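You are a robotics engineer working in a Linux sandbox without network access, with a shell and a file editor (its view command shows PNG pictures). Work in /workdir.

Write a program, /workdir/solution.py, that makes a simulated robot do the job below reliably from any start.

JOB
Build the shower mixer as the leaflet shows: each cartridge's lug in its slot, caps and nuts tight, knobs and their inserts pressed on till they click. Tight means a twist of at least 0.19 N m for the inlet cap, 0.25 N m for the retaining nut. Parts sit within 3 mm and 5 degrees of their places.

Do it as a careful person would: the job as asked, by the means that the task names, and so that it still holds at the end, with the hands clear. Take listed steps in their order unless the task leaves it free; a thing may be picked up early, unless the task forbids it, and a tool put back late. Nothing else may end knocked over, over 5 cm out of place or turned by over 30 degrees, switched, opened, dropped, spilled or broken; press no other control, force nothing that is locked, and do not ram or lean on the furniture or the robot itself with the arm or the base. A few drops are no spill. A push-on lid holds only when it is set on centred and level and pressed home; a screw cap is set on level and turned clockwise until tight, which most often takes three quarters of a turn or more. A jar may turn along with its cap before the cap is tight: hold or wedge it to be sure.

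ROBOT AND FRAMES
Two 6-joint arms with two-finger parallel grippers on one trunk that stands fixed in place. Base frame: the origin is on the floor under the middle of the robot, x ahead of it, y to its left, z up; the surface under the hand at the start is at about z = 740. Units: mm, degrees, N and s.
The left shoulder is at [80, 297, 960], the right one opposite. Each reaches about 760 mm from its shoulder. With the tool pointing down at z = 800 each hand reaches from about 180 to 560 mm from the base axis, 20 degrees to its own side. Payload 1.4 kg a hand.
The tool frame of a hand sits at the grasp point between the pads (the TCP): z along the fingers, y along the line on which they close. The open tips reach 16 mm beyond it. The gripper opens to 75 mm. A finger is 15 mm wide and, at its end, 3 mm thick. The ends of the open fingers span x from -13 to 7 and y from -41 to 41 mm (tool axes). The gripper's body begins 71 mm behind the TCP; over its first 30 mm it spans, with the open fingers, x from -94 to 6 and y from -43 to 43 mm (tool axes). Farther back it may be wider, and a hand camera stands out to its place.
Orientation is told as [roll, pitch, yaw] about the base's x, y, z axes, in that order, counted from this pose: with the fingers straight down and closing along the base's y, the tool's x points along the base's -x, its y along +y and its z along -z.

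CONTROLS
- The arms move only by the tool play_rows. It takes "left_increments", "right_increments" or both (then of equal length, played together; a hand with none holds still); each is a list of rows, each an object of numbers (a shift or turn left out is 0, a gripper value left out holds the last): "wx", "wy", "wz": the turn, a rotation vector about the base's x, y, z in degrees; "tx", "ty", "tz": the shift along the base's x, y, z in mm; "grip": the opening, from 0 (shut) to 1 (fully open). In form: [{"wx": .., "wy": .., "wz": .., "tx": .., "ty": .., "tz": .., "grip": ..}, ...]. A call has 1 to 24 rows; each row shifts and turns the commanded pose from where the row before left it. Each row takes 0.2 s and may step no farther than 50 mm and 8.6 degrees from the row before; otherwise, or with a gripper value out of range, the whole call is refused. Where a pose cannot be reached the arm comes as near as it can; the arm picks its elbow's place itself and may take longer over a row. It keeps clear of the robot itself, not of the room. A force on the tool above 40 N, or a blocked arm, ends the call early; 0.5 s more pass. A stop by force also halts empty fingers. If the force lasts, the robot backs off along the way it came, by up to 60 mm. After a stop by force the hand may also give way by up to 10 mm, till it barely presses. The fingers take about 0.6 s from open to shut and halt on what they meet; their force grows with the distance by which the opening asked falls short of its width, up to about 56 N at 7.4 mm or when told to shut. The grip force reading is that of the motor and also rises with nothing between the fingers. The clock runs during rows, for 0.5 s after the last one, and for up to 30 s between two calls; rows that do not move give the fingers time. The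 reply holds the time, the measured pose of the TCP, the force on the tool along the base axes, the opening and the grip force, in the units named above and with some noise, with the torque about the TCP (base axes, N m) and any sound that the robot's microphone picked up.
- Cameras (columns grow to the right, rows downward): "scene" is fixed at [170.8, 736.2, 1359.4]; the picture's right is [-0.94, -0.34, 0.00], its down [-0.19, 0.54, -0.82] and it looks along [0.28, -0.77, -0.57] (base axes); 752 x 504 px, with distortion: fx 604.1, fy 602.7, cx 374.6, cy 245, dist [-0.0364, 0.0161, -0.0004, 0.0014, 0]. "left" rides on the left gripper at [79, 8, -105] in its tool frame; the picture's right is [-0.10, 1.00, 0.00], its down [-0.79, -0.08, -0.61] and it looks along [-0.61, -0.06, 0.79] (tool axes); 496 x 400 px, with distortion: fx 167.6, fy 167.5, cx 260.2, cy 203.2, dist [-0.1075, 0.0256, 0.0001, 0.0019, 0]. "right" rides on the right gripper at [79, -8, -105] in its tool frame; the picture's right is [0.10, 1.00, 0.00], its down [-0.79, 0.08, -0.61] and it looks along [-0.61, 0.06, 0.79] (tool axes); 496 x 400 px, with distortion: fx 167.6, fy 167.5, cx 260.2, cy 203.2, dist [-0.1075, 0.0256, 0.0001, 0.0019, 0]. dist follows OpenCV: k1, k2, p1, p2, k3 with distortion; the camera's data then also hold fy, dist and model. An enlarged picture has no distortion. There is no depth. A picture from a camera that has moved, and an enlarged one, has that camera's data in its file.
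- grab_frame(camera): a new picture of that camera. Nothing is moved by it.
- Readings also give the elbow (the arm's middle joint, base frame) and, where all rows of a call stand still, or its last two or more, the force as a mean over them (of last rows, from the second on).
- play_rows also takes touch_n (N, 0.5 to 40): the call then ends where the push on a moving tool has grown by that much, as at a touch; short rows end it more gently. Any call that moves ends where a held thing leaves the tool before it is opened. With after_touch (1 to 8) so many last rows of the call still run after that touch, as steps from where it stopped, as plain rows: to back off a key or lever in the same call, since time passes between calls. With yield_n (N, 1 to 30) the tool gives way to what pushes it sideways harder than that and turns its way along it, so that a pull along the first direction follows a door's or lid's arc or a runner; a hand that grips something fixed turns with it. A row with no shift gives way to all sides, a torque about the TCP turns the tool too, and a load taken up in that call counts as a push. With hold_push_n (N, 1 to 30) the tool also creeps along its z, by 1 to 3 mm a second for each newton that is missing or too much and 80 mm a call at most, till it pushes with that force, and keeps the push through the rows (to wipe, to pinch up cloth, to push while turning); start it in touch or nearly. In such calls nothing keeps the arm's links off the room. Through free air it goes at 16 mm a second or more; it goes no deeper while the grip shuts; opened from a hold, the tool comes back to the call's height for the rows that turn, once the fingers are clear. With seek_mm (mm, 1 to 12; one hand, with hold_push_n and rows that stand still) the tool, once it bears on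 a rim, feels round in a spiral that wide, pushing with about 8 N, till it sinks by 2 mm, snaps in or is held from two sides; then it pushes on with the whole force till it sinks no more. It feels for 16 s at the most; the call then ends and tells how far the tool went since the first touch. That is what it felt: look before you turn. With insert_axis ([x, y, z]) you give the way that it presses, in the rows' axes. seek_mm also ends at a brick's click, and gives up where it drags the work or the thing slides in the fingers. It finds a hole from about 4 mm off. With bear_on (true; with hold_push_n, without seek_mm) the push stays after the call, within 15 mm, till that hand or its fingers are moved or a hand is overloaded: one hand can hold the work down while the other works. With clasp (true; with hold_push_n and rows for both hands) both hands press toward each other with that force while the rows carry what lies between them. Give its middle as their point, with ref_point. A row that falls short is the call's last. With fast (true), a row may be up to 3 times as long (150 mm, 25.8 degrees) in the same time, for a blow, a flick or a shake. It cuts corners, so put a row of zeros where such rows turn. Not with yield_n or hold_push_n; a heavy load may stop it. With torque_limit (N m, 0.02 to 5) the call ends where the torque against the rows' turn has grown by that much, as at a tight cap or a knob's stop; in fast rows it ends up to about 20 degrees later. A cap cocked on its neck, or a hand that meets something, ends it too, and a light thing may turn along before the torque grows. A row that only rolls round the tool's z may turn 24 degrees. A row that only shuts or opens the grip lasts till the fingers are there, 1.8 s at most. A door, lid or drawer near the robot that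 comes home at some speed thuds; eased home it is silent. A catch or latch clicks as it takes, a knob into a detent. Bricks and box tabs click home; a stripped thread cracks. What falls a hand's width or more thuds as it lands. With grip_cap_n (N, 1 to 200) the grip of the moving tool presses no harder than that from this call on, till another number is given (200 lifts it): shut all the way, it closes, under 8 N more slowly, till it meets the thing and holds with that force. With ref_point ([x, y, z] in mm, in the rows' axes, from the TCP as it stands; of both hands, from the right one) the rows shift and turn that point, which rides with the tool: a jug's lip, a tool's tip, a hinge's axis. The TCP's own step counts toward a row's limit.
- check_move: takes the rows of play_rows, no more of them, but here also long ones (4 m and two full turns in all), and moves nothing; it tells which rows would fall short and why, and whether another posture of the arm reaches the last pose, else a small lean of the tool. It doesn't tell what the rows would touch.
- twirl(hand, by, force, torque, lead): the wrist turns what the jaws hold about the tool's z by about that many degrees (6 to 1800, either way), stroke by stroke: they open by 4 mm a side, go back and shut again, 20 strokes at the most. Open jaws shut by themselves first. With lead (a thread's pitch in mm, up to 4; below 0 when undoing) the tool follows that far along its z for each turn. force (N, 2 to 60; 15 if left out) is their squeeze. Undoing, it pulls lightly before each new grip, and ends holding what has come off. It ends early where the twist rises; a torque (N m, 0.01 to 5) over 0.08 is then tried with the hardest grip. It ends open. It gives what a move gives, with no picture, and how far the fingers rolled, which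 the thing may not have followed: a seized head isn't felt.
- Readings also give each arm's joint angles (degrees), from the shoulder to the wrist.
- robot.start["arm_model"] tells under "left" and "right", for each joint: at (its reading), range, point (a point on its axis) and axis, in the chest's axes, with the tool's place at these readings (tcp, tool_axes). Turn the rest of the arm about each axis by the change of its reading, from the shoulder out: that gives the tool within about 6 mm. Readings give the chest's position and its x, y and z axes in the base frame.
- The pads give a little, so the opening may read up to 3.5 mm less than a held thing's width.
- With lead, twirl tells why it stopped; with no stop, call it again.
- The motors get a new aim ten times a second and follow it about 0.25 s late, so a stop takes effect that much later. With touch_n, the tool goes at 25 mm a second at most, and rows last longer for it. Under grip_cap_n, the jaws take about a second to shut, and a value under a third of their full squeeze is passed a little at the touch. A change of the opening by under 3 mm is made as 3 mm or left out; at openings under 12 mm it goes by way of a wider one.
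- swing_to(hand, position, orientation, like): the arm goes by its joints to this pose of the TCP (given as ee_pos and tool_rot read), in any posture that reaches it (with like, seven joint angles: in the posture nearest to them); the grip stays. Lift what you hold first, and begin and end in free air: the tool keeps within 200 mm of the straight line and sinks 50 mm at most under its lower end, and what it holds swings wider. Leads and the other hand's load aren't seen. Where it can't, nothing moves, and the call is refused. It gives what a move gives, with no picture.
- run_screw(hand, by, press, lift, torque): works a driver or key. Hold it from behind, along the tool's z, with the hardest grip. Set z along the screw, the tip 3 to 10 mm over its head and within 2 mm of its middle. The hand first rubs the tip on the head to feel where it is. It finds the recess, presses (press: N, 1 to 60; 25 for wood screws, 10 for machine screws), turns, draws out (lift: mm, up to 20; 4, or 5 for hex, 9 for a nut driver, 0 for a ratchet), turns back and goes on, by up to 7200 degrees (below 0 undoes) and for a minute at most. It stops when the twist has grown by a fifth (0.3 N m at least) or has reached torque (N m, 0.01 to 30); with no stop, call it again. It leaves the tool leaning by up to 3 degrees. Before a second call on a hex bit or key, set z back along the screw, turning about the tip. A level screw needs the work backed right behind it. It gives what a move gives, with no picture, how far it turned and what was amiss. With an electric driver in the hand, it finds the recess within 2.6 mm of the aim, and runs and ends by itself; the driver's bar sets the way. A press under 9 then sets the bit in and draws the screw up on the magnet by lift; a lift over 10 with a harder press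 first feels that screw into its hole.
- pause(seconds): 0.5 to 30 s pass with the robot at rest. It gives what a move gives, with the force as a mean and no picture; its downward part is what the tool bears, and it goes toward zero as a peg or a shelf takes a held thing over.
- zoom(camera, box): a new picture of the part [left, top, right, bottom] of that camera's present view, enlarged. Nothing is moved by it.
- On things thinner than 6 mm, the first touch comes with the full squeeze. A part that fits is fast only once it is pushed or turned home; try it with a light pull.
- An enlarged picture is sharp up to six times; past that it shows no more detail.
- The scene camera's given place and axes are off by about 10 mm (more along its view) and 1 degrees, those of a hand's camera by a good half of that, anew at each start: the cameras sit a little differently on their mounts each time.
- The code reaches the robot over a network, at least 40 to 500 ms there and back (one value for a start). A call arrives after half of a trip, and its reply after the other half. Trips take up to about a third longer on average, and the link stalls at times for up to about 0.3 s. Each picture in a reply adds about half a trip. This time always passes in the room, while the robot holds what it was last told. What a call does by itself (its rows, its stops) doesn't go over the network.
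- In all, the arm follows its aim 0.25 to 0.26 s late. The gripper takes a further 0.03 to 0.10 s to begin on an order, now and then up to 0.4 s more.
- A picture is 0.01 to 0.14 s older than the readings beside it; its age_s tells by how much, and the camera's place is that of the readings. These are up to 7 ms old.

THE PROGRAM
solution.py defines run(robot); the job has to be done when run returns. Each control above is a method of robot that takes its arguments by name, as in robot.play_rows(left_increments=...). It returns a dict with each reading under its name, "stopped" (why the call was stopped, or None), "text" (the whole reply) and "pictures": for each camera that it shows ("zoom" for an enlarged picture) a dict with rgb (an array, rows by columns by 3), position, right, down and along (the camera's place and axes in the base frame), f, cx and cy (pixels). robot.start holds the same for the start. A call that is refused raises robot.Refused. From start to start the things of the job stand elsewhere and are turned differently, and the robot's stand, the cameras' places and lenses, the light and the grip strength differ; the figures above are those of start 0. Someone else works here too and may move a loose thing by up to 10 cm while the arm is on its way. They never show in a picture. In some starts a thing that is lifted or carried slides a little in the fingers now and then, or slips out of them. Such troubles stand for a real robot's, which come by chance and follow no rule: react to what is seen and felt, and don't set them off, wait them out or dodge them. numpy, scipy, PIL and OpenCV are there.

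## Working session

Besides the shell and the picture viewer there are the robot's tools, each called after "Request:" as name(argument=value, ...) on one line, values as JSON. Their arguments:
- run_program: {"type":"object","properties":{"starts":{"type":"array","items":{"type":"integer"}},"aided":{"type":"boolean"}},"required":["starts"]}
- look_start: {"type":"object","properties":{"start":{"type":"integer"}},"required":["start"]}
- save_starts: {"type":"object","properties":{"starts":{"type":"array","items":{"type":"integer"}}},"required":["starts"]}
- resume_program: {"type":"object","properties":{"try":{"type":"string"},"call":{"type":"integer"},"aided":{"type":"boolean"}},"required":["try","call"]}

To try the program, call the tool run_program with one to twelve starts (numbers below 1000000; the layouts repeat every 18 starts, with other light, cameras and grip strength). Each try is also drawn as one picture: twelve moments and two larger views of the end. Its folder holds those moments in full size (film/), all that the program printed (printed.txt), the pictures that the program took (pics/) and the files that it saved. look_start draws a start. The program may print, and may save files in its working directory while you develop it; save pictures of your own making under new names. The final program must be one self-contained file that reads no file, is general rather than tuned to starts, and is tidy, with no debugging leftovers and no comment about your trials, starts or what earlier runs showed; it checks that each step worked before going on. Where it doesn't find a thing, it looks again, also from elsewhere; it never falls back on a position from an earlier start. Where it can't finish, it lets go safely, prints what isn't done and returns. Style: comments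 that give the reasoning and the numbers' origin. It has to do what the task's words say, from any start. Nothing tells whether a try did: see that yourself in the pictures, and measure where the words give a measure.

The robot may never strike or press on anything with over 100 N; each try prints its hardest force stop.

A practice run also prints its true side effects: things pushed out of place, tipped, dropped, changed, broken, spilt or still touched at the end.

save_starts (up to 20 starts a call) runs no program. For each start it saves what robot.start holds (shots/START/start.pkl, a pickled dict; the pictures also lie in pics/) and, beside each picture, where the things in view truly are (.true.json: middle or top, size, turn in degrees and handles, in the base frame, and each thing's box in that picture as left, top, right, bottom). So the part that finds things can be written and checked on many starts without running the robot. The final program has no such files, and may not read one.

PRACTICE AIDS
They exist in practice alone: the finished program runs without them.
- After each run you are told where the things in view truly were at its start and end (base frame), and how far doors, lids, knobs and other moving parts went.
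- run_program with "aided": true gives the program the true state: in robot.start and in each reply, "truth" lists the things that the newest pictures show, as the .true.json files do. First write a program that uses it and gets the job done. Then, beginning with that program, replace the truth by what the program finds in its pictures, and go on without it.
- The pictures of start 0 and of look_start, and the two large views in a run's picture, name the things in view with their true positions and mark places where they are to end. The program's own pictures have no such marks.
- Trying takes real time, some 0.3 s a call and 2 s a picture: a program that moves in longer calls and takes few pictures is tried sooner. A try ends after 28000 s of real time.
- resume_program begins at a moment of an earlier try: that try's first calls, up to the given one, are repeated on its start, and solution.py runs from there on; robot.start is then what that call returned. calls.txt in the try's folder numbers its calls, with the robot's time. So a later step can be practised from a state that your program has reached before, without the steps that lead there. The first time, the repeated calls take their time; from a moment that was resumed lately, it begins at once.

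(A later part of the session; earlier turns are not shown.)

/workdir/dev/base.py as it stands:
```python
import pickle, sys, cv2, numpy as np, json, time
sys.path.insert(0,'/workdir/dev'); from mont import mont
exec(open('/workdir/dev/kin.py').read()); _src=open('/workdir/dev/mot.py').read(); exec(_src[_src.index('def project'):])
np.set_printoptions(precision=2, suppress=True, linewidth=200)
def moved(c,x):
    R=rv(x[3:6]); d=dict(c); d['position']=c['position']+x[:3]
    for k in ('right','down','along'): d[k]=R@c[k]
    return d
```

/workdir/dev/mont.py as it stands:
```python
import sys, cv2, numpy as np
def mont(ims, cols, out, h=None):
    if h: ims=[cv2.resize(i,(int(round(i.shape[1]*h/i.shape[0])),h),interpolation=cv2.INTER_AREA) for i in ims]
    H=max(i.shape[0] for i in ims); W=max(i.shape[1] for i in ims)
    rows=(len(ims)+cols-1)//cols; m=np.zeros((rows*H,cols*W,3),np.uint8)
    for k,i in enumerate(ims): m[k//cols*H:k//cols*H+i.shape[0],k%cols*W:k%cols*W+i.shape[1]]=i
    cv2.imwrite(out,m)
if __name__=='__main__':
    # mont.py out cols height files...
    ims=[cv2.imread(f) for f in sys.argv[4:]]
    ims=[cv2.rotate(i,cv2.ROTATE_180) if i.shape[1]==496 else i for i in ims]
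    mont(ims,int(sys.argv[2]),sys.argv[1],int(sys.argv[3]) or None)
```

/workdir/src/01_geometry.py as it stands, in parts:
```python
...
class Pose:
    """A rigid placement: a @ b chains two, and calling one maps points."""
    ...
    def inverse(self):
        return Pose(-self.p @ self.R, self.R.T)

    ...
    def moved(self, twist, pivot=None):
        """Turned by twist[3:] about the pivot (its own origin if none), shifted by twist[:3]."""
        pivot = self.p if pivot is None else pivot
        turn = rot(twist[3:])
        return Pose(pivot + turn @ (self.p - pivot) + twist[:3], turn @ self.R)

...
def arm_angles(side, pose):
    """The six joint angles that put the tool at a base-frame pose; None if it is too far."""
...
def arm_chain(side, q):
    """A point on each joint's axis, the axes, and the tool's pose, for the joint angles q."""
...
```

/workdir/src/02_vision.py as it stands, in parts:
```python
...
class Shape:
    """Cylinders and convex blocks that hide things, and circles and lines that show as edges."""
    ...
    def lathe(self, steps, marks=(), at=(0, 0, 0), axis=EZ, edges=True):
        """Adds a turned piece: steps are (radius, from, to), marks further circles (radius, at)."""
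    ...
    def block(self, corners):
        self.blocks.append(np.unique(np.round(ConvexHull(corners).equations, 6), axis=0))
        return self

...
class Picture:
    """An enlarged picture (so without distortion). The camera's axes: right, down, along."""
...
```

View /workdir/tmp/a.png

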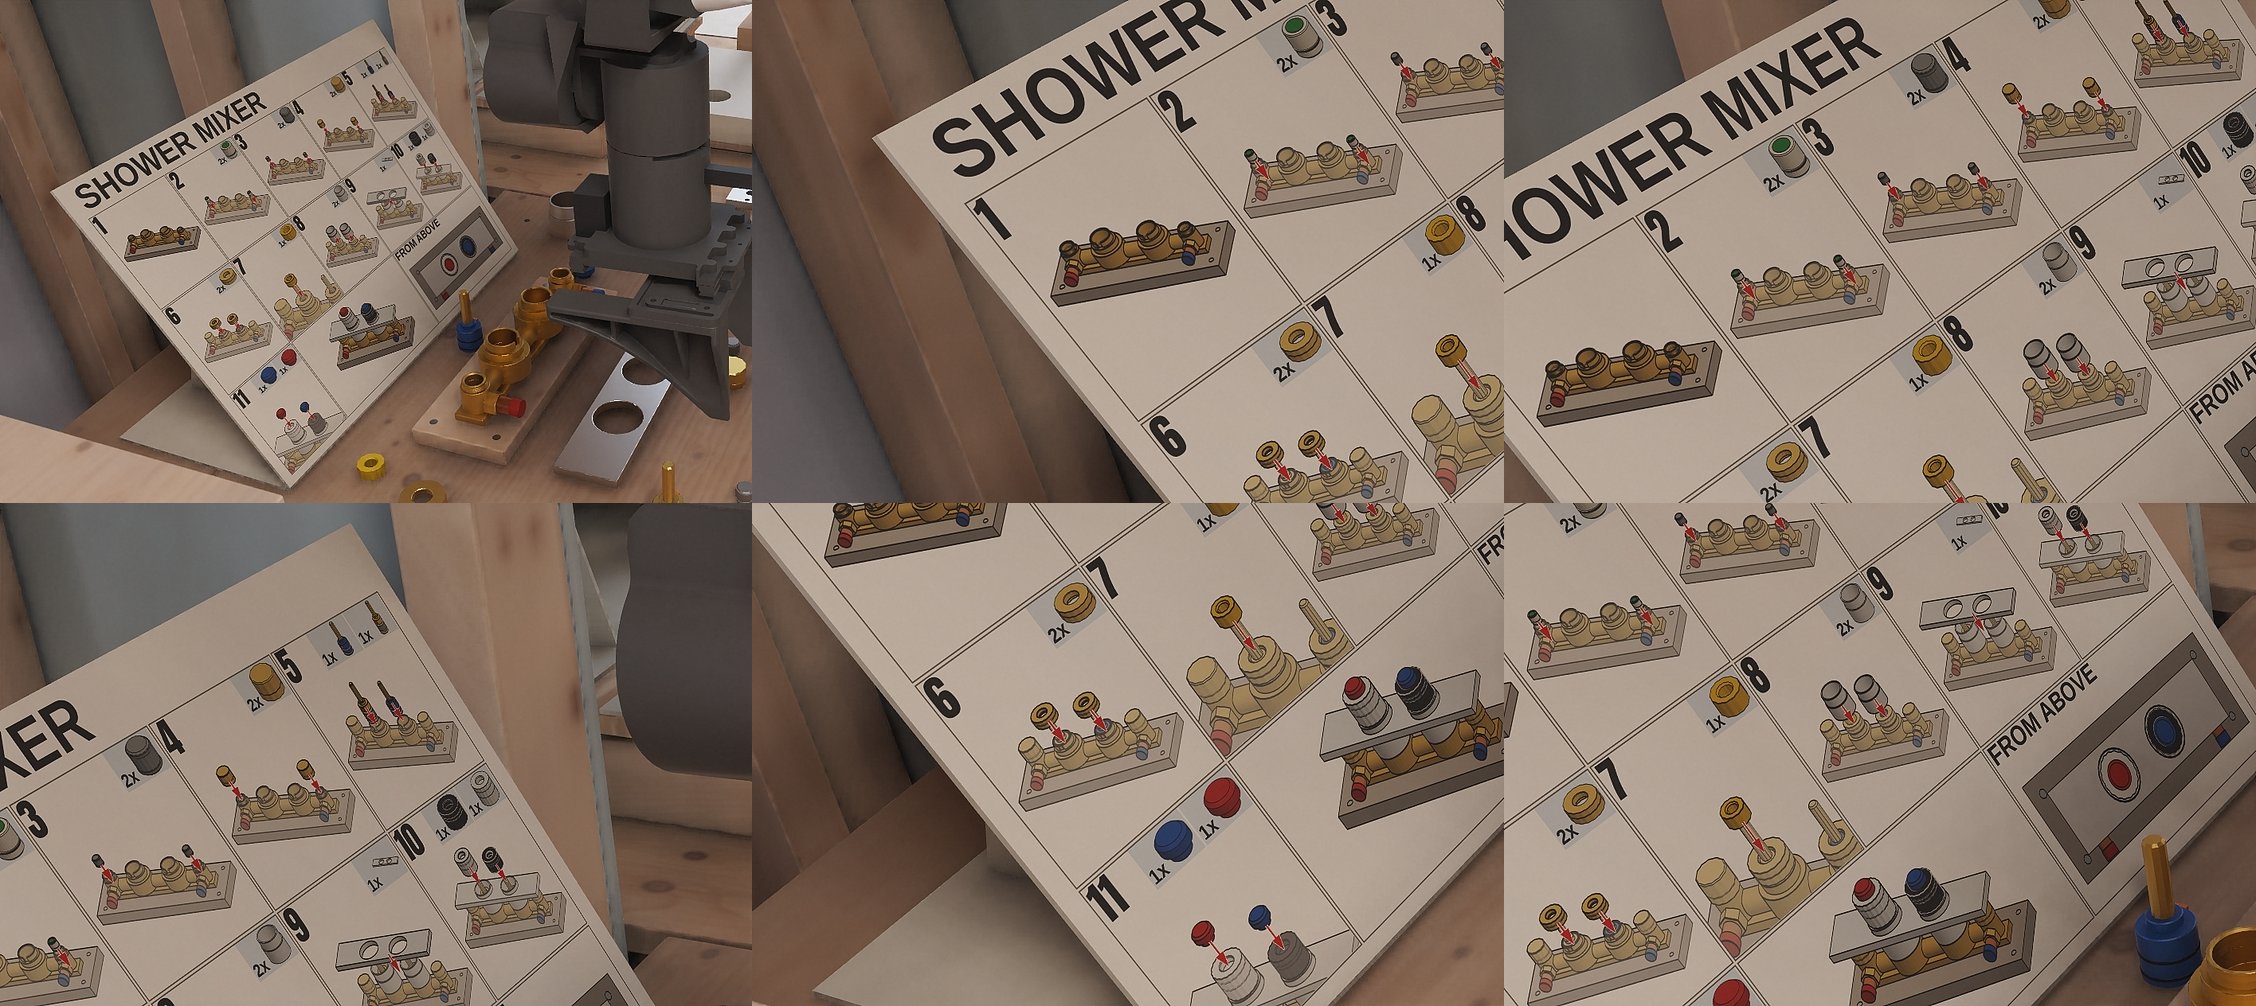

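```bash
cd /workdir && cat dev/bundle.py; python3 - <<'E'
import pickle, numpy as np
np.set_printoptions(precision=2,suppress=True,linewidth=200)
for k in (0,5,11):
    s=pickle.load(open(f'shots/{k}/start.pkl','rb'))
    if k==0: print(s.keys()); print(s['arm_model']['left']); print({a:(b if not hasattr(b,'shape') or b.size<10 else b.shape) for a,b in s['pictures']['left'].items()})
    print(s['chest position'], s['arm_model']['left']['joints'][0] if 'joints' in s['arm_model']['left'] else '')
for k in range(18):
    s=pickle.load(open(f'shots/{k}/start.pkl','rb')); c=s['pictures']['scene']; l=s['pictures']['left']
    print(k, np.array(c['position']), s['left_ee_pos'], s['right_ee_pos'], l['f'], l['cx'], l['cy'], s['chest position'])
E
```

```text
exec(open('/workdir/dev/base.py').read()); exec(open('/workdir/dev/edge.py').read())
PARTS={'check valve':([(8,0,15)],[(5.3,15)]),'inlet filter':([(8,0,14)],[]),'inlet cap':([(14.8,0,20)],[]),'retaining nut':([(18.8,0,13)],[(8.5,13)]),'temperature stop ring':([(11.3,0,11)],[(5.3,11)]),
 'trim sleeve':([(23.5,0,27),(21.5,27,42)],[(19,42)]),'temperature knob':([(20.8,0,32)],[(9,32)]),'flow knob':([(20.8,0,26)],[(9,26)]),'knob insert':([(9,0,7),(13,7,13),(10.5,13,16)],[]),
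 'thermostatic cartridge':([(13,0,38),(7.5,38,42),(4.8,42,80)],[]),'diverter cartridge':([(13,0,30),(7.5,30,34),(4.8,34,68)],[])}
def body(d):
    s=Shape(); X=np.array([0,0,0.])
    for g in (1,-1):
        s.lathe((0,g*d['yi'],0),[(d['ri2'],21,d['zi2']),(d['ri'],d['zi2'],d['zi'])],[(d['rb'],d['zi'])])
        s.lathe((0,g*d['ys'],0),[(d['rs3'],d['zs4'],d['zs3']),(d['rs2'],d['zs3'],d['zs2']),(d['rs'],d['zs2'],d['zs'])],[(d['rsb'],d['zs'])])
        s.lathe((0,g*d['yi'],d['zr']),[(d['rr'],d['xr'],d['xr2'])],axis=(1,0,0))
    s.lathe((0,0,d['zt']),[(d['rt'],-94,94)],axis=(0,1,0))
    s.box((d['bx0'],-d['by'],0),(d['bx1'],d['by'],d['bz']))
    return s
def occl(d):
    s=body(d); s.box((-15,-110,15),(15,110,22))
    for g in (1,-1): s.lathe((0,g*94,d['zr']),[(12,-24,0),(8,-37,-24)],axis=(1,0,0))
    return s
def draw(pic,Ps,k=1.5,gain=1.3):
    im=cv2.resize(cv2.convertScaleAbs(np.ascontiguousarray(pic['rgb'][:,:,::-1]),alpha=gain),None,fx=k,fy=k,interpolation=cv2.INTER_CUBIC)
    for u in project(pic,Ps): cv2.circle(im,(int(((u[0]+.5)*k-.5)*16),int(((u[1]+.5)*k-.5)*16)),9,(255,255,0),-1,cv2.LINE_AA,4)
    return cv2.rotate(im,cv2.ROTATE_180) if im.shape[1]<752*k-5 else im
def finger_hidden(pic0,P,pad=5):
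    return fingers(75,pad).hides((P-pic0['p'])@pic0['R'],(pic0['position']-pic0['p'])@pic0['R'])
def to_nominal(pic0,x,P):
    return (P-pic0['position']-x[:3])@rv(x[3:])+pic0['position']
dict_keys(['stopped', 'text', 'time_s', 'left_ee_pos', 'left_tool_rot', 'left_wrist_force', 'left_torque', 'left_width', 'left_gripper_force', 'left_joint angles', 'left_elbow', 'right_ee_pos', 'right_tool_rot', 'right_wrist_force', 'right_torque', 'right_width', 'right_gripper_force', 'right_joint angles', 'right_elbow', 'chest position', 'chest axes', 'pictures', 'arm_model'])
{'at': [7.41, 1.34, 0.0, 102.81, 75.38, 89.71, 7.27], 'range': [[-148.0, 173.0], [-88.0, 118.0], [0.0, 0.0], [2.0, 175.0], [-88.0, 88.0], [2.0, 178.0], [-118.0, 118.0]], 'point': [[60.0, 300.0, -40.9], [79.8, 297.4, 0.0], [79.8, 297.4, 0.0], [85.9, 296.6, 263.9], [336.1, 264.1, 262.2], [375.8, 258.9, 188.6], [336.9, 263.8, 152.9]], 'axis': [[0.0, 0.0, -1.0], [0.1289, 0.9917, 0.0], [0.0, 0.0, 0.0], [0.1289, 0.9917, 0.0], [0.1289, 0.9917, 0.0], [0.9916, -0.1289, 0.0083], [-0.0076, 0.006, 1.0]], 'slides': [False, False, False, False, False, False, False], 'tcp': [293.9, 263.1, 21.6], 'tool_axes': [[-1.0, 0.0024, -0.0076], [0.0024, 1.0, -0.006], [0.0076, -0.006, -1.0]]}
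{'position': array([ 214.1,  272.9, 1086.1]), 'right': array([ 0.1 ,  1.  , -0.01]), 'down': array([ 0.78, -0.07,  0.62]), 'along': array([ 0.62, -0.07, -0.79]), 'f': 167.6, 'cx': 260.2, 'cy': 203.2, 'fy': 167.5, 'dist': array([-0.11,  0.03,  0.  ,  0.  ,  0.  ]), 'model': 'radial', 'age_s': 0.028, 'rgb': (400, 496, 3)}
[-0.0, 0.1, 960.0] 
[-0.2, -0.2, 960.0] 
[0.1, 0.1, 959.9] 
0 [ 170.8  736.2 1359.4] [294.0, 263.1, 981.5] [297.0, -405.9, 979.0] 167.6 260.2 203.2 [-0.0, 0.1, 960.0]
1 [ -10.5 -738.2 1077.2] [248.3, 480.3, 980.7] [310.5, -123.6, 982.6] 167.6 260.2 203.2 [0.1, 0.0, 960.0]
2 [ 232.6  829.9 1101.9] [270.9, 192.7, 1022.2] [290.6, -417.4, 979.5] 167.6 260.2 203.2 [-0.2, 0.1, 959.9]
3 [ 216.7  650.6 1384.4] [335.2, 204.3, 981.8] [288.0, -425.4, 1005.5] 167.6 260.2 203.2 [-0.2, -0.0, 959.9]
4 [ 186.8 -739.  1139.4] [332.5, 211.2, 982.7] [254.6, -94.8, 1023.4] 167.6 260.2 203.2 [0.1, -0.0, 959.8]
5 [ 154.8  540.8 1647.1] [254.3, 473.7, 980.5] [271.6, -449.9, 980.1] 167.6 260.2 203.2 [-0.2, -0.2, 960.0]
6 [ 223.8  707.  1487.3] [299.7, 257.1, 981.6] [268.4, -44.1, 982.9] 167.6 260.2 203.2 [0.1, -0.0, 960.2]
7 [ 184.  -157.5 1859. ] [327.8, 220.5, 982.1] [285.9, -430.5, 979.2] 167.6 260.2 203.2 [-0.1, -0.1, 960.0]
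8 [ 149.7  600.8 1552. ] [296.1, 157.2, 982.5] [265.7, -66.2, 982.2] 167.6 260.2 203.2 [-0.0, 0.0, 960.1]
9 [  96.8  777.3 1247. ] [285.6, 176.1, 1002.9] [287.2, -426.8, 979.0] 167.6 260.2 203.2 [0.0, 0.2, 960.1]
10 [  90.3 -257.6 1820.6] [277.5, 442.0, 980.2] [290.4, -164.0, 1014.3] 167.6 260.2 203.2 [0.0, -0.0, 959.9]
11 [ 129.3 -603.8 1378. ] [306.1, 247.7, 1023.3] [269.9, -35.6, 982.8] 167.6 260.2 203.2 [0.1, 0.1, 959.9]
12 [  62.9 -841.  1380.7] [263.0, 72.6, 981.7] [301.0, -141.7, 982.0] 167.6 260.2 203.2 [-0.0, 0.0, 959.9]
13 [ 107.6 -513.9 1701.2] [313.1, 242.3, 981.5] [295.5, -410.1, 978.3] 167.6 260.2 203.2 [-0.0, 0.1, 960.1]
14 [ -30.4 -733.4 1425.3] [298.0, 148.3, 1002.7] [316.4, -102.9, 983.1] 167.6 260.2 203.2 [0.0, 0.0, 959.9]
15 [  92.  1007.3 1617.3] [294.5, 261.2, 981.3] [273.6, -7.9, 982.8] 167.6 260.2 203.2 [0.3, -0.1, 959.9]
16 [  72.2  760.6 1122.3] [299.5, 147.8, 982.1] [267.3, -51.3, 982.9] 167.6 260.2 203.2 [0.1, 0.1, 960.1]
17 [  53.7  -52.6 1780.3] [313.5, 238.8, 1030.4] [293.6, -409.8, 980.3] 167.6 260.2 203.2 [-0.1, 0.2, 960.0]
```

```bash
cd /workdir && python3 dev/mont.py tmp/a.png 4 0 $(ls runs/008_start0/pics/*zoom.png | awk 'NR%5==1' | head -8); cat runs/011_start4/log.txt | head -60; cat dev/e6.py
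```

```text
def qof(A):
    q = A.q; s = -1 if A.hand == 'left' else 1
    return np.array([s * q[0], q[1], q[3], q[4], -s * (90 - q[5]) * -1, -s * q[6]])
def qrows(A, qs):
    rows = []
    for q in qs:
        _, _, p, R = joints(A.hand, q); rows += A.rows(p, R, 45, 8.4)
    return rows
def run(robot):
    out = {}
    for hand, sg in (('left', 1), ('right', -1)):
        A = Arm(robot, hand); R = tool_R(-20 * sg, 30); p0 = np.array([550., 130 * sg, 900])
        A.go(p0, R); q0 = ik(hand, p0, R); rec = []
        def do(qs, tag):
            A.play(qrows(A, qs)); rec.append((tag, qs[-1] - q0, A.q.copy(), ik(hand, A.p, A.R) - q0, A.F.copy()))
        for a in np.r_[np.arange(0, 2.5, .12), np.arange(2.5, -1.5, -.12)]: do([q0 + a * np.array([1, 1, -1, -1, 1, 1])], 'ramp')
        for rep in range(4):
            for amp in (2, 4):
                for s in (1, -1):
                    a = s * amp * np.array([.5, 1, -1, -1, 1, 1]); do([q0 - a] * 2, 'x'); do([q0 - a * f for f in (.75, .5, .25, 0, 0, 0)], 'app%d' % (s * amp))
        for rep in range(6):
            s = (-1) ** rep; a = s * np.array([.5, 1.3, -1., -.8, .8, .8])
            do([q0 + a * f * (-1) ** (k // 2) for k, f in enumerate(np.linspace(1.2, .15, 22))] + [q0, q0], 'd2')
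            do([q0 + a * f * (-1) ** k for k, f in enumerate(np.linspace(2, .15, 22))] + [q0, q0], 'd1')
            do([q0 + a * f * (-1) ** k for k, f in enumerate(np.linspace(2, .2, 10))] + [q0, q0], 'd1s')
        out[hand] = rec; A.go((350, 350 * sg, 950), tool_R(0, 0))
    pickle.dump(out, open('rec.pkl', 'wb'))
```

View /workdir/tmp/a.png

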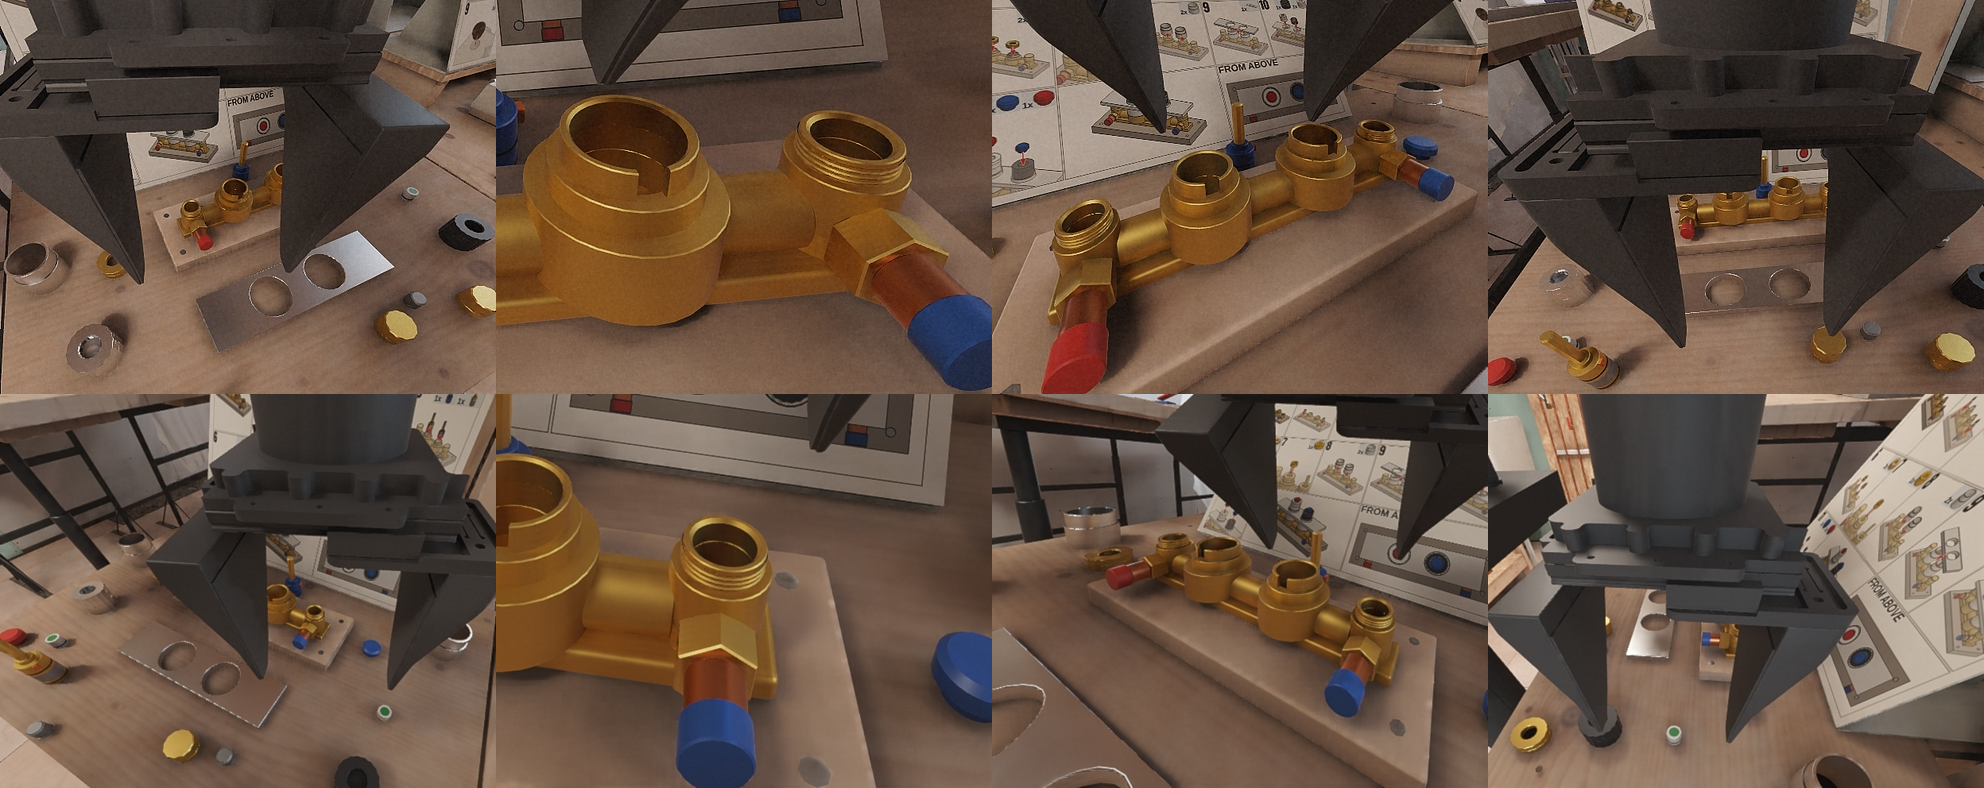

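```bash
cd /workdir && python3 - <<'E'
import pickle, numpy as np
np.set_printoptions(precision=2,suppress=True,linewidth=200)
o=pickle.load(open('runs/011_start4/rec.pkl','rb'))
for h in o:
    print(h)
    for i,(tag,c,q,r,F) in enumerate(o[h]):
        if (tag=='ramp' and i%3==0 and h=='left') or (tag.startswith('app') and i<72) or (tag=='d1s' and i>100): print(tag,c,c-r,F)
E
cat runs/010_start3/log.txt | cut -c1-250 | head -40
```

```text
left
ramp [0. 0. 0. 0. 0. 0.] [-0.24  1.1  -1.31 -0.28 -0.53 -0.57] [-1.8  1.6 -0.1]
ramp [ 0.36  0.36 -0.36 -0.36  0.36  0.36] [ 0.04  0.92 -0.97 -0.2  -0.28 -0.06] [-1.7  1.3  1.1]
ramp [ 0.72  0.72 -0.72 -0.72  0.72  0.72] [ 0.17  0.82 -0.59 -0.15  0.1   0.16] [-0.9  0.   0.3]
ramp [ 1.08  1.08 -1.08 -1.08  1.08  1.08] [ 0.26  0.68 -0.56 -0.09  0.34  0.32] [-1.3 -0.9 -0.6]
ramp [ 1.44  1.44 -1.44 -1.44  1.44  1.44] [ 0.22  0.53 -0.27 -0.3   0.34  0.42] [-1.9  0.  -0.5]
ramp [ 1.8  1.8 -1.8 -1.8  1.8  1.8] [ 0.28  0.46 -0.02  0.06  0.33  0.36] [ 0.9  0.9 -0.3]
ramp [ 2.16  2.16 -2.16 -2.16  2.16  2.16] [ 0.22  0.79 -0.54 -0.12  0.54  0.48] [ 0.3 -0.3 -0.2]
ramp [ 2.5  2.5 -2.5 -2.5  2.5  2.5] [ 0.16  0.6  -0.34  0.13  0.72  0.58] [-0.9  0.7 -0.3]
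ramp [ 2.14  2.14 -2.14 -2.14  2.14  2.14] [-0.03  0.28 -0.09  0.56  0.32  0.16] [-1.1 -0.3  0.9]
ramp [ 1.78  1.78 -1.78 -1.78  1.78  1.78] [-0.24 -0.12  0.07  0.35  0.05 -0.08] [ 0.7 -0.9  0.4]
ramp [ 1.42  1.42 -1.42 -1.42  1.42  1.42] [-0.28 -0.44 -0.19  0.4  -0.2  -0.13] [-0.3  0.4  0.9]
ramp [ 1.06  1.06 -1.06 -1.06  1.06  1.06] [-0.28 -0.75  0.06  0.42 -0.28 -0.37] [ 1.5 -0.4  0.3]
ramp [ 0.7  0.7 -0.7 -0.7  0.7  0.7] [-0.29 -1.15  0.54  0.22 -0.15 -0.43] [ 1.5 -0.6 -0.2]
ramp [ 0.34  0.34 -0.34 -0.34  0.34  0.34] [-0.23 -0.96  0.23 -0.11 -0.53 -0.47] [-0.8  0.8 -0.8]
ramp [-0.02 -0.02  0.02  0.02 -0.02 -0.02] [-0.28 -0.83  0.19  0.37 -0.14 -0.4 ] [ 2.5 -1.   0.3]
ramp [-0.38 -0.38  0.38  0.38 -0.38 -0.38] [-0.22 -1.13  0.46  0.25 -0.57 -0.34] [ 1.3  0.5 -0.2]
ramp [-0.74 -0.74  0.74  0.74 -0.74 -0.74] [-0.2  -1.17  0.64  0.07 -0.33 -0.5 ] [ 1.  -0.3 -1.4]
ramp [-1.1 -1.1  1.1  1.1 -1.1 -1.1] [-0.31 -0.99  0.36 -0.09 -0.39 -0.46] [ 1.4 -0.7 -1.1]
ramp [-1.46 -1.46  1.46  1.46 -1.46 -1.46] [-0.26 -1.08  0.59  0.13 -0.31 -0.56] [ 1.4 -0.6 -0.3]
app2 [0. 0. 0. 0. 0. 0.] [ 0.21  0.79 -0.59 -0.62  0.49  0.52] [-1.5  0.4 -0.3]
app-2 [0. 0. 0. 0. 0. 0.] [-0.32 -1.24  0.93  0.01 -0.59 -0.32] [ 2.1  0.3 -0.2]
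app4 [0. 0. 0. 0. 0. 0.] [ 0.13  0.51 -0.3  -0.82  0.57  0.33] [-0.9  0.  -0.5]
app-4 [0. 0. 0. 0. 0. 0.] [-0.26 -0.96  0.67  0.19 -0.42 -0.21] [ 1.9  0.7 -0.1]
app2 [0. 0. 0. 0. 0. 0.] [ 0.34  0.41  0.27 -0.89  0.28  0.32] [-2.2  0.7 -0.3]
app-2 [0. 0. 0. 0. 0. 0.] [-0.34 -1.42  1.06 -0.04 -0.38 -0.48] [ 1.1 -0.1  0.4]
app4 [0. 0. 0. 0. 0. 0.] [ 0.23  0.43 -0.33 -0.82  0.52  0.41] [-2.3  1.1 -0.1]
app-4 [0. 0. 0. 0. 0. 0.] [-0.13 -1.15  0.9   0.05 -0.74 -0.58] [ 1.5 -0.1  0.4]
d1s [0. 0. 0. 0. 0. 0.] [-0.14 -0.23  0.14 -0.21  0.01  0.04] [-0.6  0.3  1.3]
d1s [0. 0. 0. 0. 0. 0.] [-0.12 -0.04  0.09 -0.05  0.06  0.11] [-0.8 -0.1 -0.3]
right
app2 [0. 0. 0. 0. 0. 0.] [ 0.32  0.62 -0.32 -0.69  0.45  0.42] [-1.8 -0.7 -0.1]
app-2 [0. 0. 0. 0. 0. 0.] [-0.18 -1.14  0.82  0.11 -0.5  -0.36] [ 1.5  0.1 -0.7]
app4 [0. 0. 0. 0. 0. 0.] [ 0.17  0.88 -1.05 -0.22  0.62  0.37] [-1.5 -0.5  0. ]
app-4 [0. 0. 0. 0. 0. 0.] [-0.24 -0.93  0.42  0.3  -0.32 -0.4 ] [2.1 0.9 0.3]
app2 [0. 0. 0. 0. 0. 0.] [ 0.28  0.91 -0.76 -0.35  0.56  0.28] [-1.  -0.4  0.5]
app-2 [0. 0. 0. 0. 0. 0.] [-0.25 -1.08  0.81  0.06 -0.47 -0.48] [1.1 0.3 0.8]
app4 [0. 0. 0. 0. 0. 0.] [ 0.33  0.92 -1.09 -0.22  0.29  0.32] [-1.9 -1.3 -0.7]
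app-4 [0. 0. 0. 0. 0. 0.] [-0.27 -0.77  0.34  0.62 -0.32 -0.2 ] [2.2 0.4 1. ]
d1s [0. 0. 0. 0. 0. 0.] [-0.16 -0.2   0.18 -0.17  0.18  0.13] [-0.9 -0.3  0.8]
d1s [0. 0. 0. 0. 0. 0.] [ 0.02 -0.12  0.06  0.06 -0.01 -0.01] [-0.8  0.5  0.5]
signs [1.0, 1.0, 1.0, -1.0, 1.0, 1.0]
plain [[1.5, -2.7, 2.1], [1.9, -2.1, 1.2], [1.2, -1.0, -0.1], [1.2, -0.8, -0.1]] lag [0.0, 0.42, 0.1, 0.38, 0.04, 0.32]
plain [[1.3, -1.3, -9.1], [-2.4, 0.4, -2.7], [-1.9, 0.5, -0.4], [-0.9, 0.6, -0.1]] lag [0.16, -1.0, 0.32, -0.41, -0.17, -0.2]
plain [[-3.5, 1.2, 2.7], [3.1, -1.3, 8.2], [3.4, -1.3, 4.7], [1.5, 0.0, 0.0]] lag [0.16, 0.59, 0.5, 0.12, -0.21, 0.17]
plain [[-0.9, -0.3, -0.0], [-0.9, -0.4, -1.9], [-0.2, 0.4, -1.8], [-0.8, 1.0, -4.6]] lag [0.13, -0.16, 0.23, -0.07, -0.05, -0.12]
plain [[-0.4, 4.0, -5.3], [0.2, -1.5, 1.3], [0.3, -1.2, 1.4], [0.6, -0.3, 1.2]] lag [-0.01, -0.34, 0.27, -0.03, 0.12, 0.35]
return [[-2.0, -2.3, 5.3], [2.3, -0.7, 5.0], [-0.5, 1.1, 0.7], [-0.7, -0.8, -0.5]] lag [0.18, 0.86, 0.31, -0.28, 0.41, 0.24]
return [[0.9, -0.1, 2.6], [0.1, -1.2, -0.7], [-0.4, 1.4, -1.7], [-0.8, 0.8, -4.1]] lag [0.16, 0.45, 0.25, -0.21, 0.26, 0.18]
return [[-0.3, -0.5, -2.1], [-0.2, -0.7, 1.6], [1.1, -0.3, 5.3], [0.1, 0.2, 0.6]] lag [0.28, 0.95, 0.48, -0.33, 0.33, 0.41]
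return [[-0.6, 0.8, -2.9], [0.6, -0.2, -4.2], [-0.5, 0.8, -0.6], [0.5, -0.1, 0.7]] lag [0.14, 0.35, 0.06, 0.18, 0.38, 0.54]
return [[-0.3, -1.0, 4.8], [-0.3, -1.0, 2.4], [1.1, -0.3, -1.2], [-1.1, 0.7, -6.3]] lag [0.32, 0.28, 0.09, 0.21, 0.33, 0.3]
dither [[-1.1, 4.7, -6.1], [1.1, -0.4, 0.4], [0.6, -0.0, -0.6], [0.1, 0.6, -0.2]] lag [-0.13, -0.5, 0.2, -0.0, 0.13, 0.19]
dither [[-0.0, 0.0, -0.3], [-1.4, 1.0, 0.5], [-0.1, -1.7, 1.8], [0.2, -0.3, 0.0]] lag [-0.01, 0.11, -0.43, 0.32, 0.13, -0.01]
dither [[1.2, 0.1, -0.3], [-1.0, 0.9, -2.0], [0.2, -0.3, 2.3], [-0.3, -0.1, 1.4]] lag [0.01, 0.1, -0.07, -0.13, -0.08, -0.03]
dither [[-0.7, 0.2, 0.6], [1.2, 0.5, 0.8], [0.8, -0.2, 0.9], [0.2, 0.1, -0.1]] lag [-0.14, 0.19, 0.15, -0.15, 0.1, 0.1]
dither [[-1.7, 0.8, -1.6], [0.9, -1.0, -0.2], [-0.8, 0.1, 0.3], [-0.4, 0.4, -2.4]] lag [-0.11, 0.01, -0.32, 0.0, 0.17, 0.08]
before [426.6, 141.3, 787.5] [424.4, 141.6, 782.7] [-0.9, 0.0, 0.2]
STOP stopped in row 4 (left hand): the force on the tool changed by as much as was asked; the commanded pose now lies on the row's line, as far along as the tool got
time_s: 153.1
left_ee_pos: [426.8, 141.5, 765.1]
left_tool_rot: [0.2, 0.8, 0.0]
left_wrist_force: [0.4, 1.0, 1.5]
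left_torque: [0.01, -0.01, -0.03]
left_width: 7.0
left_gripper_force: 0.0
left_joint angles: [21.1, 50.5, 0.0, 82.5, 47.9, 89.9, 21.1]
left_elbow: [268.9, 220.0, 1128.1]
right_ee_pos: [288.1, -425.3, 1005.6]
right_tool_rot: [-0.7, 0.0, -0.1]
right_wrist_force: [1.4, -0.1, -0.5]
right_torque: [0.01, 0.01, -0.01]
right_width: 75.0
right_gripper_force: 0.2
right_joint angles: [-24.4, 5.9, 0.0, 92.6, 81.3, 90.6, -24.3]
right_elbow: [102.9, -318.8, 1223.1]
left joints allow a turn about the tool's z of: [140.0, -100.0]
chest position: [-0.2, -0.0, 959.9]
chest axes: [[1.0, 0.0, 0.0], [0.0, 1.0, 0.0], [0.0, 0.0, 1.0]]
stopped in row 4 (left hand): the force on the tool changed by as much as was asked; the commanded pose now lies on the row's line, as far along as the tool got
[426.8, 141.5, 765.2] [1.2, 0.1, 0.9]
```

```bash
cd /workdir && cat > src/03_models.py <<'E'
# ---------------------------------------------------------------------------------------------
# The mixer, its parts and the gripper, as measured in the cameras' pictures.
#
# All work is planned in the frame of the mixer's body: the origin is on the table under its
# middle, x points away from the robot, y toward the hot (red) side and z up.
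# ---------------------------------------------------------------------------------------------

INLET_Y, INLET_TOP = 94.7, 55.9
SEAT_Y, SEAT_TOP = 37.3, 64.2
PIPE_CAP = np.array([-41.3, INLET_Y, 34.4])     # the red one; the blue one is its mirror image


def body_shape():
    body = Shape().box((-46.2, -136.8, 0), (49.7, 136.8, 15.6))
    body.box((-15, -110, 15.6), (15, 110, 22), edges=False)
    body.lathe([(10.05, -INLET_Y, INLET_Y)], at=(0, 0, 34.5), axis=EY)
    for side in (1, -1):
        body.lathe([(13.5, 22, 50), (10.9, 50, INLET_TOP)], [(8.7, INLET_TOP)],
                   at=(0, side * INLET_Y, 0))
        body.lathe([(24.5, 26.6, 48.5), (19.0, 48.5, 56.5), (15.75, 56.5, SEAT_TOP)],
                   [(13.8, SEAT_TOP)], at=(0, side * SEAT_Y, 0))
        pipe = (0, side * INLET_Y, PIPE_CAP[2])
        body.lathe([(8.35, -46.2, -36.4)], at=pipe, axis=EX)
        body.lathe([(8, -36.4, -24), (12, -24, 0)], at=pipe, axis=EX, edges=False)
    return body


class Kind:
    """A turned part: steps (radius, from, to) up its axis, and further circles that show."""

    def __init__(self, name, steps, marks=()):
        self.name, self.steps = name, steps
        self.shape = Shape().lathe(steps, marks)
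        self.radius, self.height = max(step[0] for step in steps), steps[-1][2]


VALVE = Kind("check valve", [(8, 0, 15)], [(5.5, 15), (8, 3.7), (8, 5.3)])
FILTER = Kind("inlet filter", [(7.9, 0, 12.9), (6.6, 12.9, 14)])
CAP = Kind("inlet cap", [(14.8, 0, 19.4)], [(14.8, 6.8)])
THERMOSTAT = Kind("thermostatic cartridge", [(13, 0, 37.5), (7.8, 37.5, 42), (4.9, 42, 80)],
                  [(13, 3.1), (13, 5), (13, 24), (13, 26)])
DIVERTER = Kind("diverter cartridge", [(13, 0, 26), (7.6, 26, 30.5), (4.9, 30.5, 68)],
                [(13, 4), (13, 5.7), (13, 13), (13, 14.7)])
NUT = Kind("retaining nut", [(19.2, 0, 12.7)], [(8.6, 12.7), (19.2, 6.7)])
RING = Kind("temperature stop ring", [(11.7, 0, 10.9)], [(6, 10.9)])
SLEEVE = Kind("trim sleeve", [(24.5, 0, 25.8), (22.5, 25.8, 41.7)], [(20, 41.7)])
HEAT_KNOB = Kind("temperature knob", [(20.8, 0, 31.6)], [(10.4, 31.6), (20.8, 14.6), (20.8, 24.8)])
FLOW_KNOB = Kind("flow knob", [(20.8, 0, 26)], [(10.4, 26)])
INSERT_STEPS = [(8.5, 0, 7), (13, 7, 13.3), (10.4, 13.3, 15.8)]
RED_INSERT = Kind("red knob insert", INSERT_STEPS)
BLUE_INSERT = Kind("blue knob insert", INSERT_STEPS)

# A finger, in the tool's frame but with y counted outward from its pad. The first six corners
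# make the outline that its camera sees.
FINGER = np.array([(6.85, 20.6, -42.7), (7, 7.5, -11.3), (7, 2.7, 16), (7, -0.1, 16),
                   (-6.7, -0.1, 16), (-45.6, 1.7, -30), (-6.7, 2.7, 16), (7, 0, -71),
                   (7, 31, -60), (-80, 0, -71), (-80, 12, -71)])


def gripper_shape(width):
    """The gripper, opened to `width`, in the tool's frame."""
    gripper = Shape().box((-94, -60, -200), (12, 60, -62), edges=False)
    for side in (1, -1):
        corners = (FINGER + EY * width / 2) * (1, side, 1)
        gripper.block(corners[1:8]).block(corners[[0, 1, 5, 7, 8, 9, 10]])
        gripper.lines += list(zip(corners[:5], corners[1:6]))
    return gripper


E
cat > src/04_hand.py <<'E'
# ---------------------------------------------------------------------------------------------
# A hand: what its readings truly mean, and how to get it somewhere.
# ---------------------------------------------------------------------------------------------

FULL_WIDTH = 75.0
ROW_SHIFT, ROW_TURN, CALL_ROWS = 45.0, 8.0, 24      # a little inside play_rows' limits
# How far each joint trails its command through friction, in degrees.
JOINT_LAG = np.array([0.24, 0.85, 0.5, 0.4, 0.45, 0.36])
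# A rocking that overcomes that friction in all joints while the fingertips move little.
ROCKING = np.array([0.5, 1.3, -1.0, -0.8, 0.8, 0.8])
# The slack in the joints is forgotten over about this much joint travel.
SLACK, SLACK_MEMORY = np.array([0.15, 0.12, 0.12, 0.2, 0.25, 0.25]), 15.0


def camera_of(picture):
    axes = np.array([picture["right"], picture["down"], picture["along"]]).T
    return Pose(picture["position"], Rotation.from_matrix(axes).as_matrix())


class Hand:
    """One arm with its gripper and camera.

    The readings are off by centimetres and degrees, so a Kalman filter learns their errors from
    every look at something known: an offset, a sag under gravity and a slack for each joint,
    and where the robot stands in the body's frame. `tool` and all goals are in that frame.
    """

    def __init__(self, robot, side):
        self.robot, self.side = robot, side
        self.outward = 1 if side == "left" else -1
        self.lens = robot.start["pictures"][side]
        self._read(robot.start)
        self.command = self.reading
        self.given_mount = self.mount = self.reading.inverse() @ camera_of(self.lens)
        ranges = np.array(robot.start["arm_model"][side]["range"])[[0, 1, 3, 4, 5, 6]]
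        self.limits = ranges - 90.0 * (np.arange(6) == 4)[:, None]
        self.stand = Pose((0, 0, -740))     # the base frame in the body's frame
        self.errors = np.zeros(24)
        self.doubt = np.diag(np.r_[[2.0] * 6, [0.6] * 6, SLACK, [6.0] * 3, [0.8] * 3] ** 2)
        self.slack_at = self.angles

    def _read(self, reply):
        side = self.side
        turn = Rotation.from_euler("xyz", reply[side + "_tool_rot"], degrees=True).as_matrix()
        self.reading = Pose(reply[side + "_ee_pos"], turn @ TOOL_DOWN)
        self.width = reply[side + "_width"]
        self.force = np.array(reply[side + "_wrist_force"])
        self.torque = np.array(reply[side + "_torque"])

    @property
    def angles(self):
        return arm_angles(self.side, self.reading, stretch=True)

    # ---- From readings to the truth and back.

    def _slack_kept(self, q):
        return np.exp(-np.abs(q - self.slack_at).max() / SLACK_MEMORY)

    def true_tool(self, q, errors=None):
        offset, sag, slack, stand = (self.errors if errors is None else errors).reshape(4, 6)
        points, axes, tool = arm_chain(self.side, q)
        # Rough weights in N (upper arm, forearm, wrist, hand) and how many joints carry each.
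        loads = [((points[1] + points[2]) / 2, 10, 2), ((points[2] + points[3]) / 2, 10, 3),
                 (points[3], 4, 4), (points[4], 4, 5), (points[4] + 70 * tool.R[:, 2], 7, 6)]
        torque = np.zeros(6)
        for centre, weight, joints in loads:
            arm = (centre - points[:joints]) / 1000
            torque[:joints] += weight * (arm[:, 0] * axes[:joints, 1] - arm[:, 1] * axes[:joints, 0])
        tool = arm_chain(self.side, q + offset + sag * torque + slack * self._slack_kept(q))[2]
        return self.stand @ tool.moved(stand, FOOT[self.side])

    @property
    def tool(self):
        return self.true_tool(self.angles)

    def angles_for(self, goal):
        """The joint readings at which the tool truly is at the goal; None if it is too far."""
        to_base = self.stand.inverse()
        reading = wanted = to_base @ goal
        for _ in range(3):
            q = arm_angles(self.side, reading, stretch=True)
            reading = arm_chain(self.side, q)[2] @ (to_base @ self.true_tool(q)).inverse() @ wanted
        return arm_angles(self.side, reading)

    def reaches(self, q, bend=18.0):
        """Whether the joints have room to rock there. A straighter elbow is hard to steer."""
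        return (q is not None and q[2] > ELBOW_STRAIGHT + bend
                and np.all((q > self.limits[:, 0] + 5) & (q < self.limits[:, 1] - 5)))

    # ---- Looking.

    def _zoom(self, points, camera):
        """An enlarged picture that just holds the points, if the camera is where it is thought."""
        local = camera.inverse()(points)
        flat = local[:, :2] / np.maximum(local[:, 2:], 0.5 * np.abs(local[:, :2]).max(1)[:, None])
        k1, k2 = self.lens["dist"][:2]
        r2 = (flat * flat).sum(1, keepdims=True)
        uv = (self.lens["cx"], self.lens["cy"]) + self.lens["f"] * flat * (1 + k1 * r2 + k2 * r2 * r2)
        size = np.array(self.lens["rgb"].shape[1::-1])
        # Nothing is gained beyond six times.
        half = size / 2 * np.clip((np.ptp(uv, axis=0) / size).max(), 1 / 6, 1)
        middle = np.clip((uv.min(0) + uv.max(0)) / 2, half, size - half)
        box = [int(round(v)) for v in np.r_[middle - half, middle + half]]
        return self.robot.zoom(camera=self.side, box=box)["pictures"]["zoom"]

    def look(self, points):
        """A picture of these points. Its camera is placed in the body's frame."""
        data = self._zoom(np.asarray(points, float), self.tool @ self.mount)
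        return self._placed(Picture(data, self.mount), camera_of(data))

    def _placed(self, picture, given):
        # An enlarged picture's camera is turned toward the box, so its own turn is set apart.
        picture.given = given
        picture.camera = self.tool @ self.mount @ (self.reading @ self.given_mount).inverse() @ given
        return picture
E
python3 - <<'E'
import pickle, numpy as np
np.set_printoptions(precision=4,suppress=True,linewidth=200)
S=pickle.load(open('/workdir/runs/008_start0/shots.pkl','rb'))
for s in S[:9]:
    print(s['box'], s['position'], s['right'], s['along'], s['f'], s['cx'], s['cy'], s['rgb'].shape, s.get('age_s'))
E
```

```text
None [ 368.1  194.9 1006.1] [ 0.4319  0.9019 -0.0032] [ 0.5511 -0.2667 -0.7906] 167.6 260.2 203.2 (400, 496, 3) 0.031
[np.float64(80.32015294471532), np.float64(106.6758047602587), np.float64(390.32015294471535), np.float64(356.6758047602587)] [ 368.1  194.9 1006.1] [ 0.4319  0.9019 -0.0032] [ 0.5512 -0.2667 -0.7906] 234.1 289.8 152.1 (394, 496, 3) 0.027
None [ 321.1   68.8 1036.3] [ 0.0972  0.9953 -0.0037] [ 0.6101 -0.0625 -0.7898] 167.6 260.2 203.2 (400, 496, 3) 0.037
[np.float64(107.86136384127138), np.float64(96.89901084269053), np.float64(417.8613638412714), np.float64(346.89901084269053)] [ 321.1   68.8 1036.3] [ 0.0972  0.9953 -0.0038] [ 0.6103 -0.0626 -0.7897] 234.2 245.6 166.7 (394, 496, 3) 0.024
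None [409.3 152.2 958.7] [0.5102 0.8598 0.023 ] [ 0.6879 -0.3918 -0.611 ] 167.6 260.2 203.2 (400, 496, 3) 0.054
[np.float64(95.12391029653253), np.float64(63.13441339403664), np.float64(405.12391029653253), np.float64(313.13441339403664)] [409.4 152.3 958.7] [0.5101 0.8599 0.023 ] [ 0.688  -0.3918 -0.6108] 233.5 266.3 221.3 (394, 496, 3) 0.05
None [444.  147.4 910.6] [0.5018 0.864  0.0407] [ 0.7767 -0.4294 -0.461 ] 167.6 260.2 203.2 (400, 496, 3) 0.038
[np.float64(77.85664293668677), np.float64(45.29762599028254), np.float64(387.85664293668674), np.float64(295.29762599028254)] [444.  147.4 910.5] [0.5018 0.864  0.0407] [ 0.7766 -0.4294 -0.461 ] 234.4 292.8 248.9 (394, 496, 3) 0.047
None [419.2  58.7 912.3] [0.0801 0.9957 0.0473] [ 0.9226 -0.0562 -0.3816] 167.6 260.2 203.2 (400, 496, 3) 0.044
```

```bash
cd /workdir && ls -la src && tail -30 src/04_hand.py
```

```text
total 44
drwxr-xr-x  2 agent agent  4096 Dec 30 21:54 .
drwxr-xr-x 10 agent agent  4096 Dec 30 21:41 ..
-rw-r--r--  1 agent agent  4537 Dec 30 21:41 01_geometry.py
-rw-r--r--  1 agent agent 15887 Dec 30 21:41 02_vision.py
-rw-r--r--  1 agent agent  3490 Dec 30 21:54 03_models.py
-rw-r--r--  1 agent agent  5793 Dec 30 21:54 04_hand.py
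        """Whether the joints have room to rock there. A straighter elbow is hard to steer."""
        return (q is not None and q[2] > ELBOW_STRAIGHT + bend
                and np.all((q > self.limits[:, 0] + 5) & (q < self.limits[:, 1] - 5)))

    # ---- Looking.

    def _zoom(self, points, camera):
        """An enlarged picture that just holds the points, if the camera is where it is thought."""
        local = camera.inverse()(points)
        flat = local[:, :2] / np.maximum(local[:, 2:], 0.5 * np.abs(local[:, :2]).max(1)[:, None])
        k1, k2 = self.lens["dist"][:2]
        r2 = (flat * flat).sum(1, keepdims=True)
        uv = (self.lens["cx"], self.lens["cy"]) + self.lens["f"] * flat * (1 + k1 * r2 + k2 * r2 * r2)
        size = np.array(self.lens["rgb"].shape[1::-1])
        # Nothing is gained beyond six times.
        half = size / 2 * np.clip((np.ptp(uv, axis=0) / size).max(), 1 / 6, 1)
        middle = np.clip((uv.min(0) + uv.max(0)) / 2, half, size - half)
        box = [int(round(v)) for v in np.r_[middle - half, middle + half]]
        return self.robot.zoom(camera=self.side, box=box)["pictures"]["zoom"]

    def look(self, points):
        """A picture of these points. Its camera is placed in the body's frame."""
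        data = self._zoom(np.asarray(points, float), self.tool @ self.mount)
        return self._placed(Picture(data, self.mount), camera_of(data))

    def _placed(self, picture, given):
        # An enlarged picture's camera is turned toward the box, so its own turn is set apart.
        picture.given = given
        picture.camera = self.tool @ self.mount @ (self.reading @ self.given_mount).inverse() @ given
        return picture
```

```bash
cd /workdir && python3 - <<'E'
import json, glob, numpy as np, cv2
im=np.full((700,1200,3),255,np.uint8); im2=im.copy()
allp=[]
for k in range(18):
    T={}
    for f in glob.glob(f'shots/{k}/pics/*.true.json'):
        for t in json.load(open(f))['things']: T[(t['name'],tuple(t['centre']))]=t
    pl=[t for t in T.values() if t['name']=='face plate'][0]
    P=np.array([t['centre'][:2] for t in T.values()]); allp.append(P)
    print(k,len(T),'plate',pl['centre'][:2],pl['yaw'],'x',P[:,0].min(),P[:,0].max(),'y',P[:,1].min(),P[:,1].max(), sorted(set(t['name'] for t in T.values())-{'check valve','inlet filter','thermostatic cartridge','trim sleeve','diverter cartridge','temperature stop ring','face plate','inlet cap','retaining nut','temperature knob','knob insert','flow knob'}), set(t['foot_top_z'][0] for t in T.values()))
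E
```

```text
0 16 plate [450.0, 52.0] 90.0 x 314.0 640.0 y -227.0 321.0 [] {740.0}
1 16 plate [417.0, 5.0] -90.0 x 295.0 617.0 y -267.0 290.0 [] {740.0}
2 16 plate [453.0, 51.0] -87.0 x 336.0 637.0 y -239.0 340.0 [] {740.0}
3 16 plate [412.0, 40.0] -82.0 x 327.0 677.0 y -267.0 294.0 [] {740.0}
4 16 plate [444.0, 71.0] -89.0 x 345.0 640.0 y -268.0 334.0 [] {740.0}
5 16 plate [441.0, -131.0] -85.0 x 331.0 687.0 y -334.0 232.0 [] {740.0}
6 16 plate [400.0, 90.0] -90.0 x 261.0 584.0 y -184.0 375.0 [] {740.0}
7 16 plate [392.0, 40.0] -92.0 x 267.0 661.0 y -318.0 276.0 [] {740.0}
8 16 plate [363.0, -6.0] -101.0 x 256.0 604.0 y -243.0 287.0 [] {740.0}
9 16 plate [400.0, -10.0] -90.0 x 285.0 629.0 y -300.0 276.0 [] {740.0}
10 16 plate [452.0, -85.0] -93.0 x 343.0 606.0 y -450.0 175.0 [] {740.0}
11 16 plate [400.0, 28.0] -90.0 x 284.0 607.0 y -227.0 316.0 [] {740.0}
12 16 plate [450.0, -160.0] -90.0 x 310.0 701.0 y -445.0 136.0 [] {740.0}
13 16 plate [443.0, 89.0] -95.0 x 332.0 701.0 y -213.0 326.0 [] {740.0}
14 16 plate [402.0, -58.0] -93.0 x 296.0 658.0 y -354.0 222.0 [] {740.0}
15 16 plate [411.0, 33.0] 97.0 x 296.0 596.0 y -196.0 382.0 [] {740.0}
16 16 plate [384.0, 7.0] 87.0 x 294.0 584.0 y -318.0 289.0 [] {740.0}
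17 16 plate [403.0, -11.0] -83.0 x 305.0 642.0 y -297.0 251.0 [] {740.0}
```

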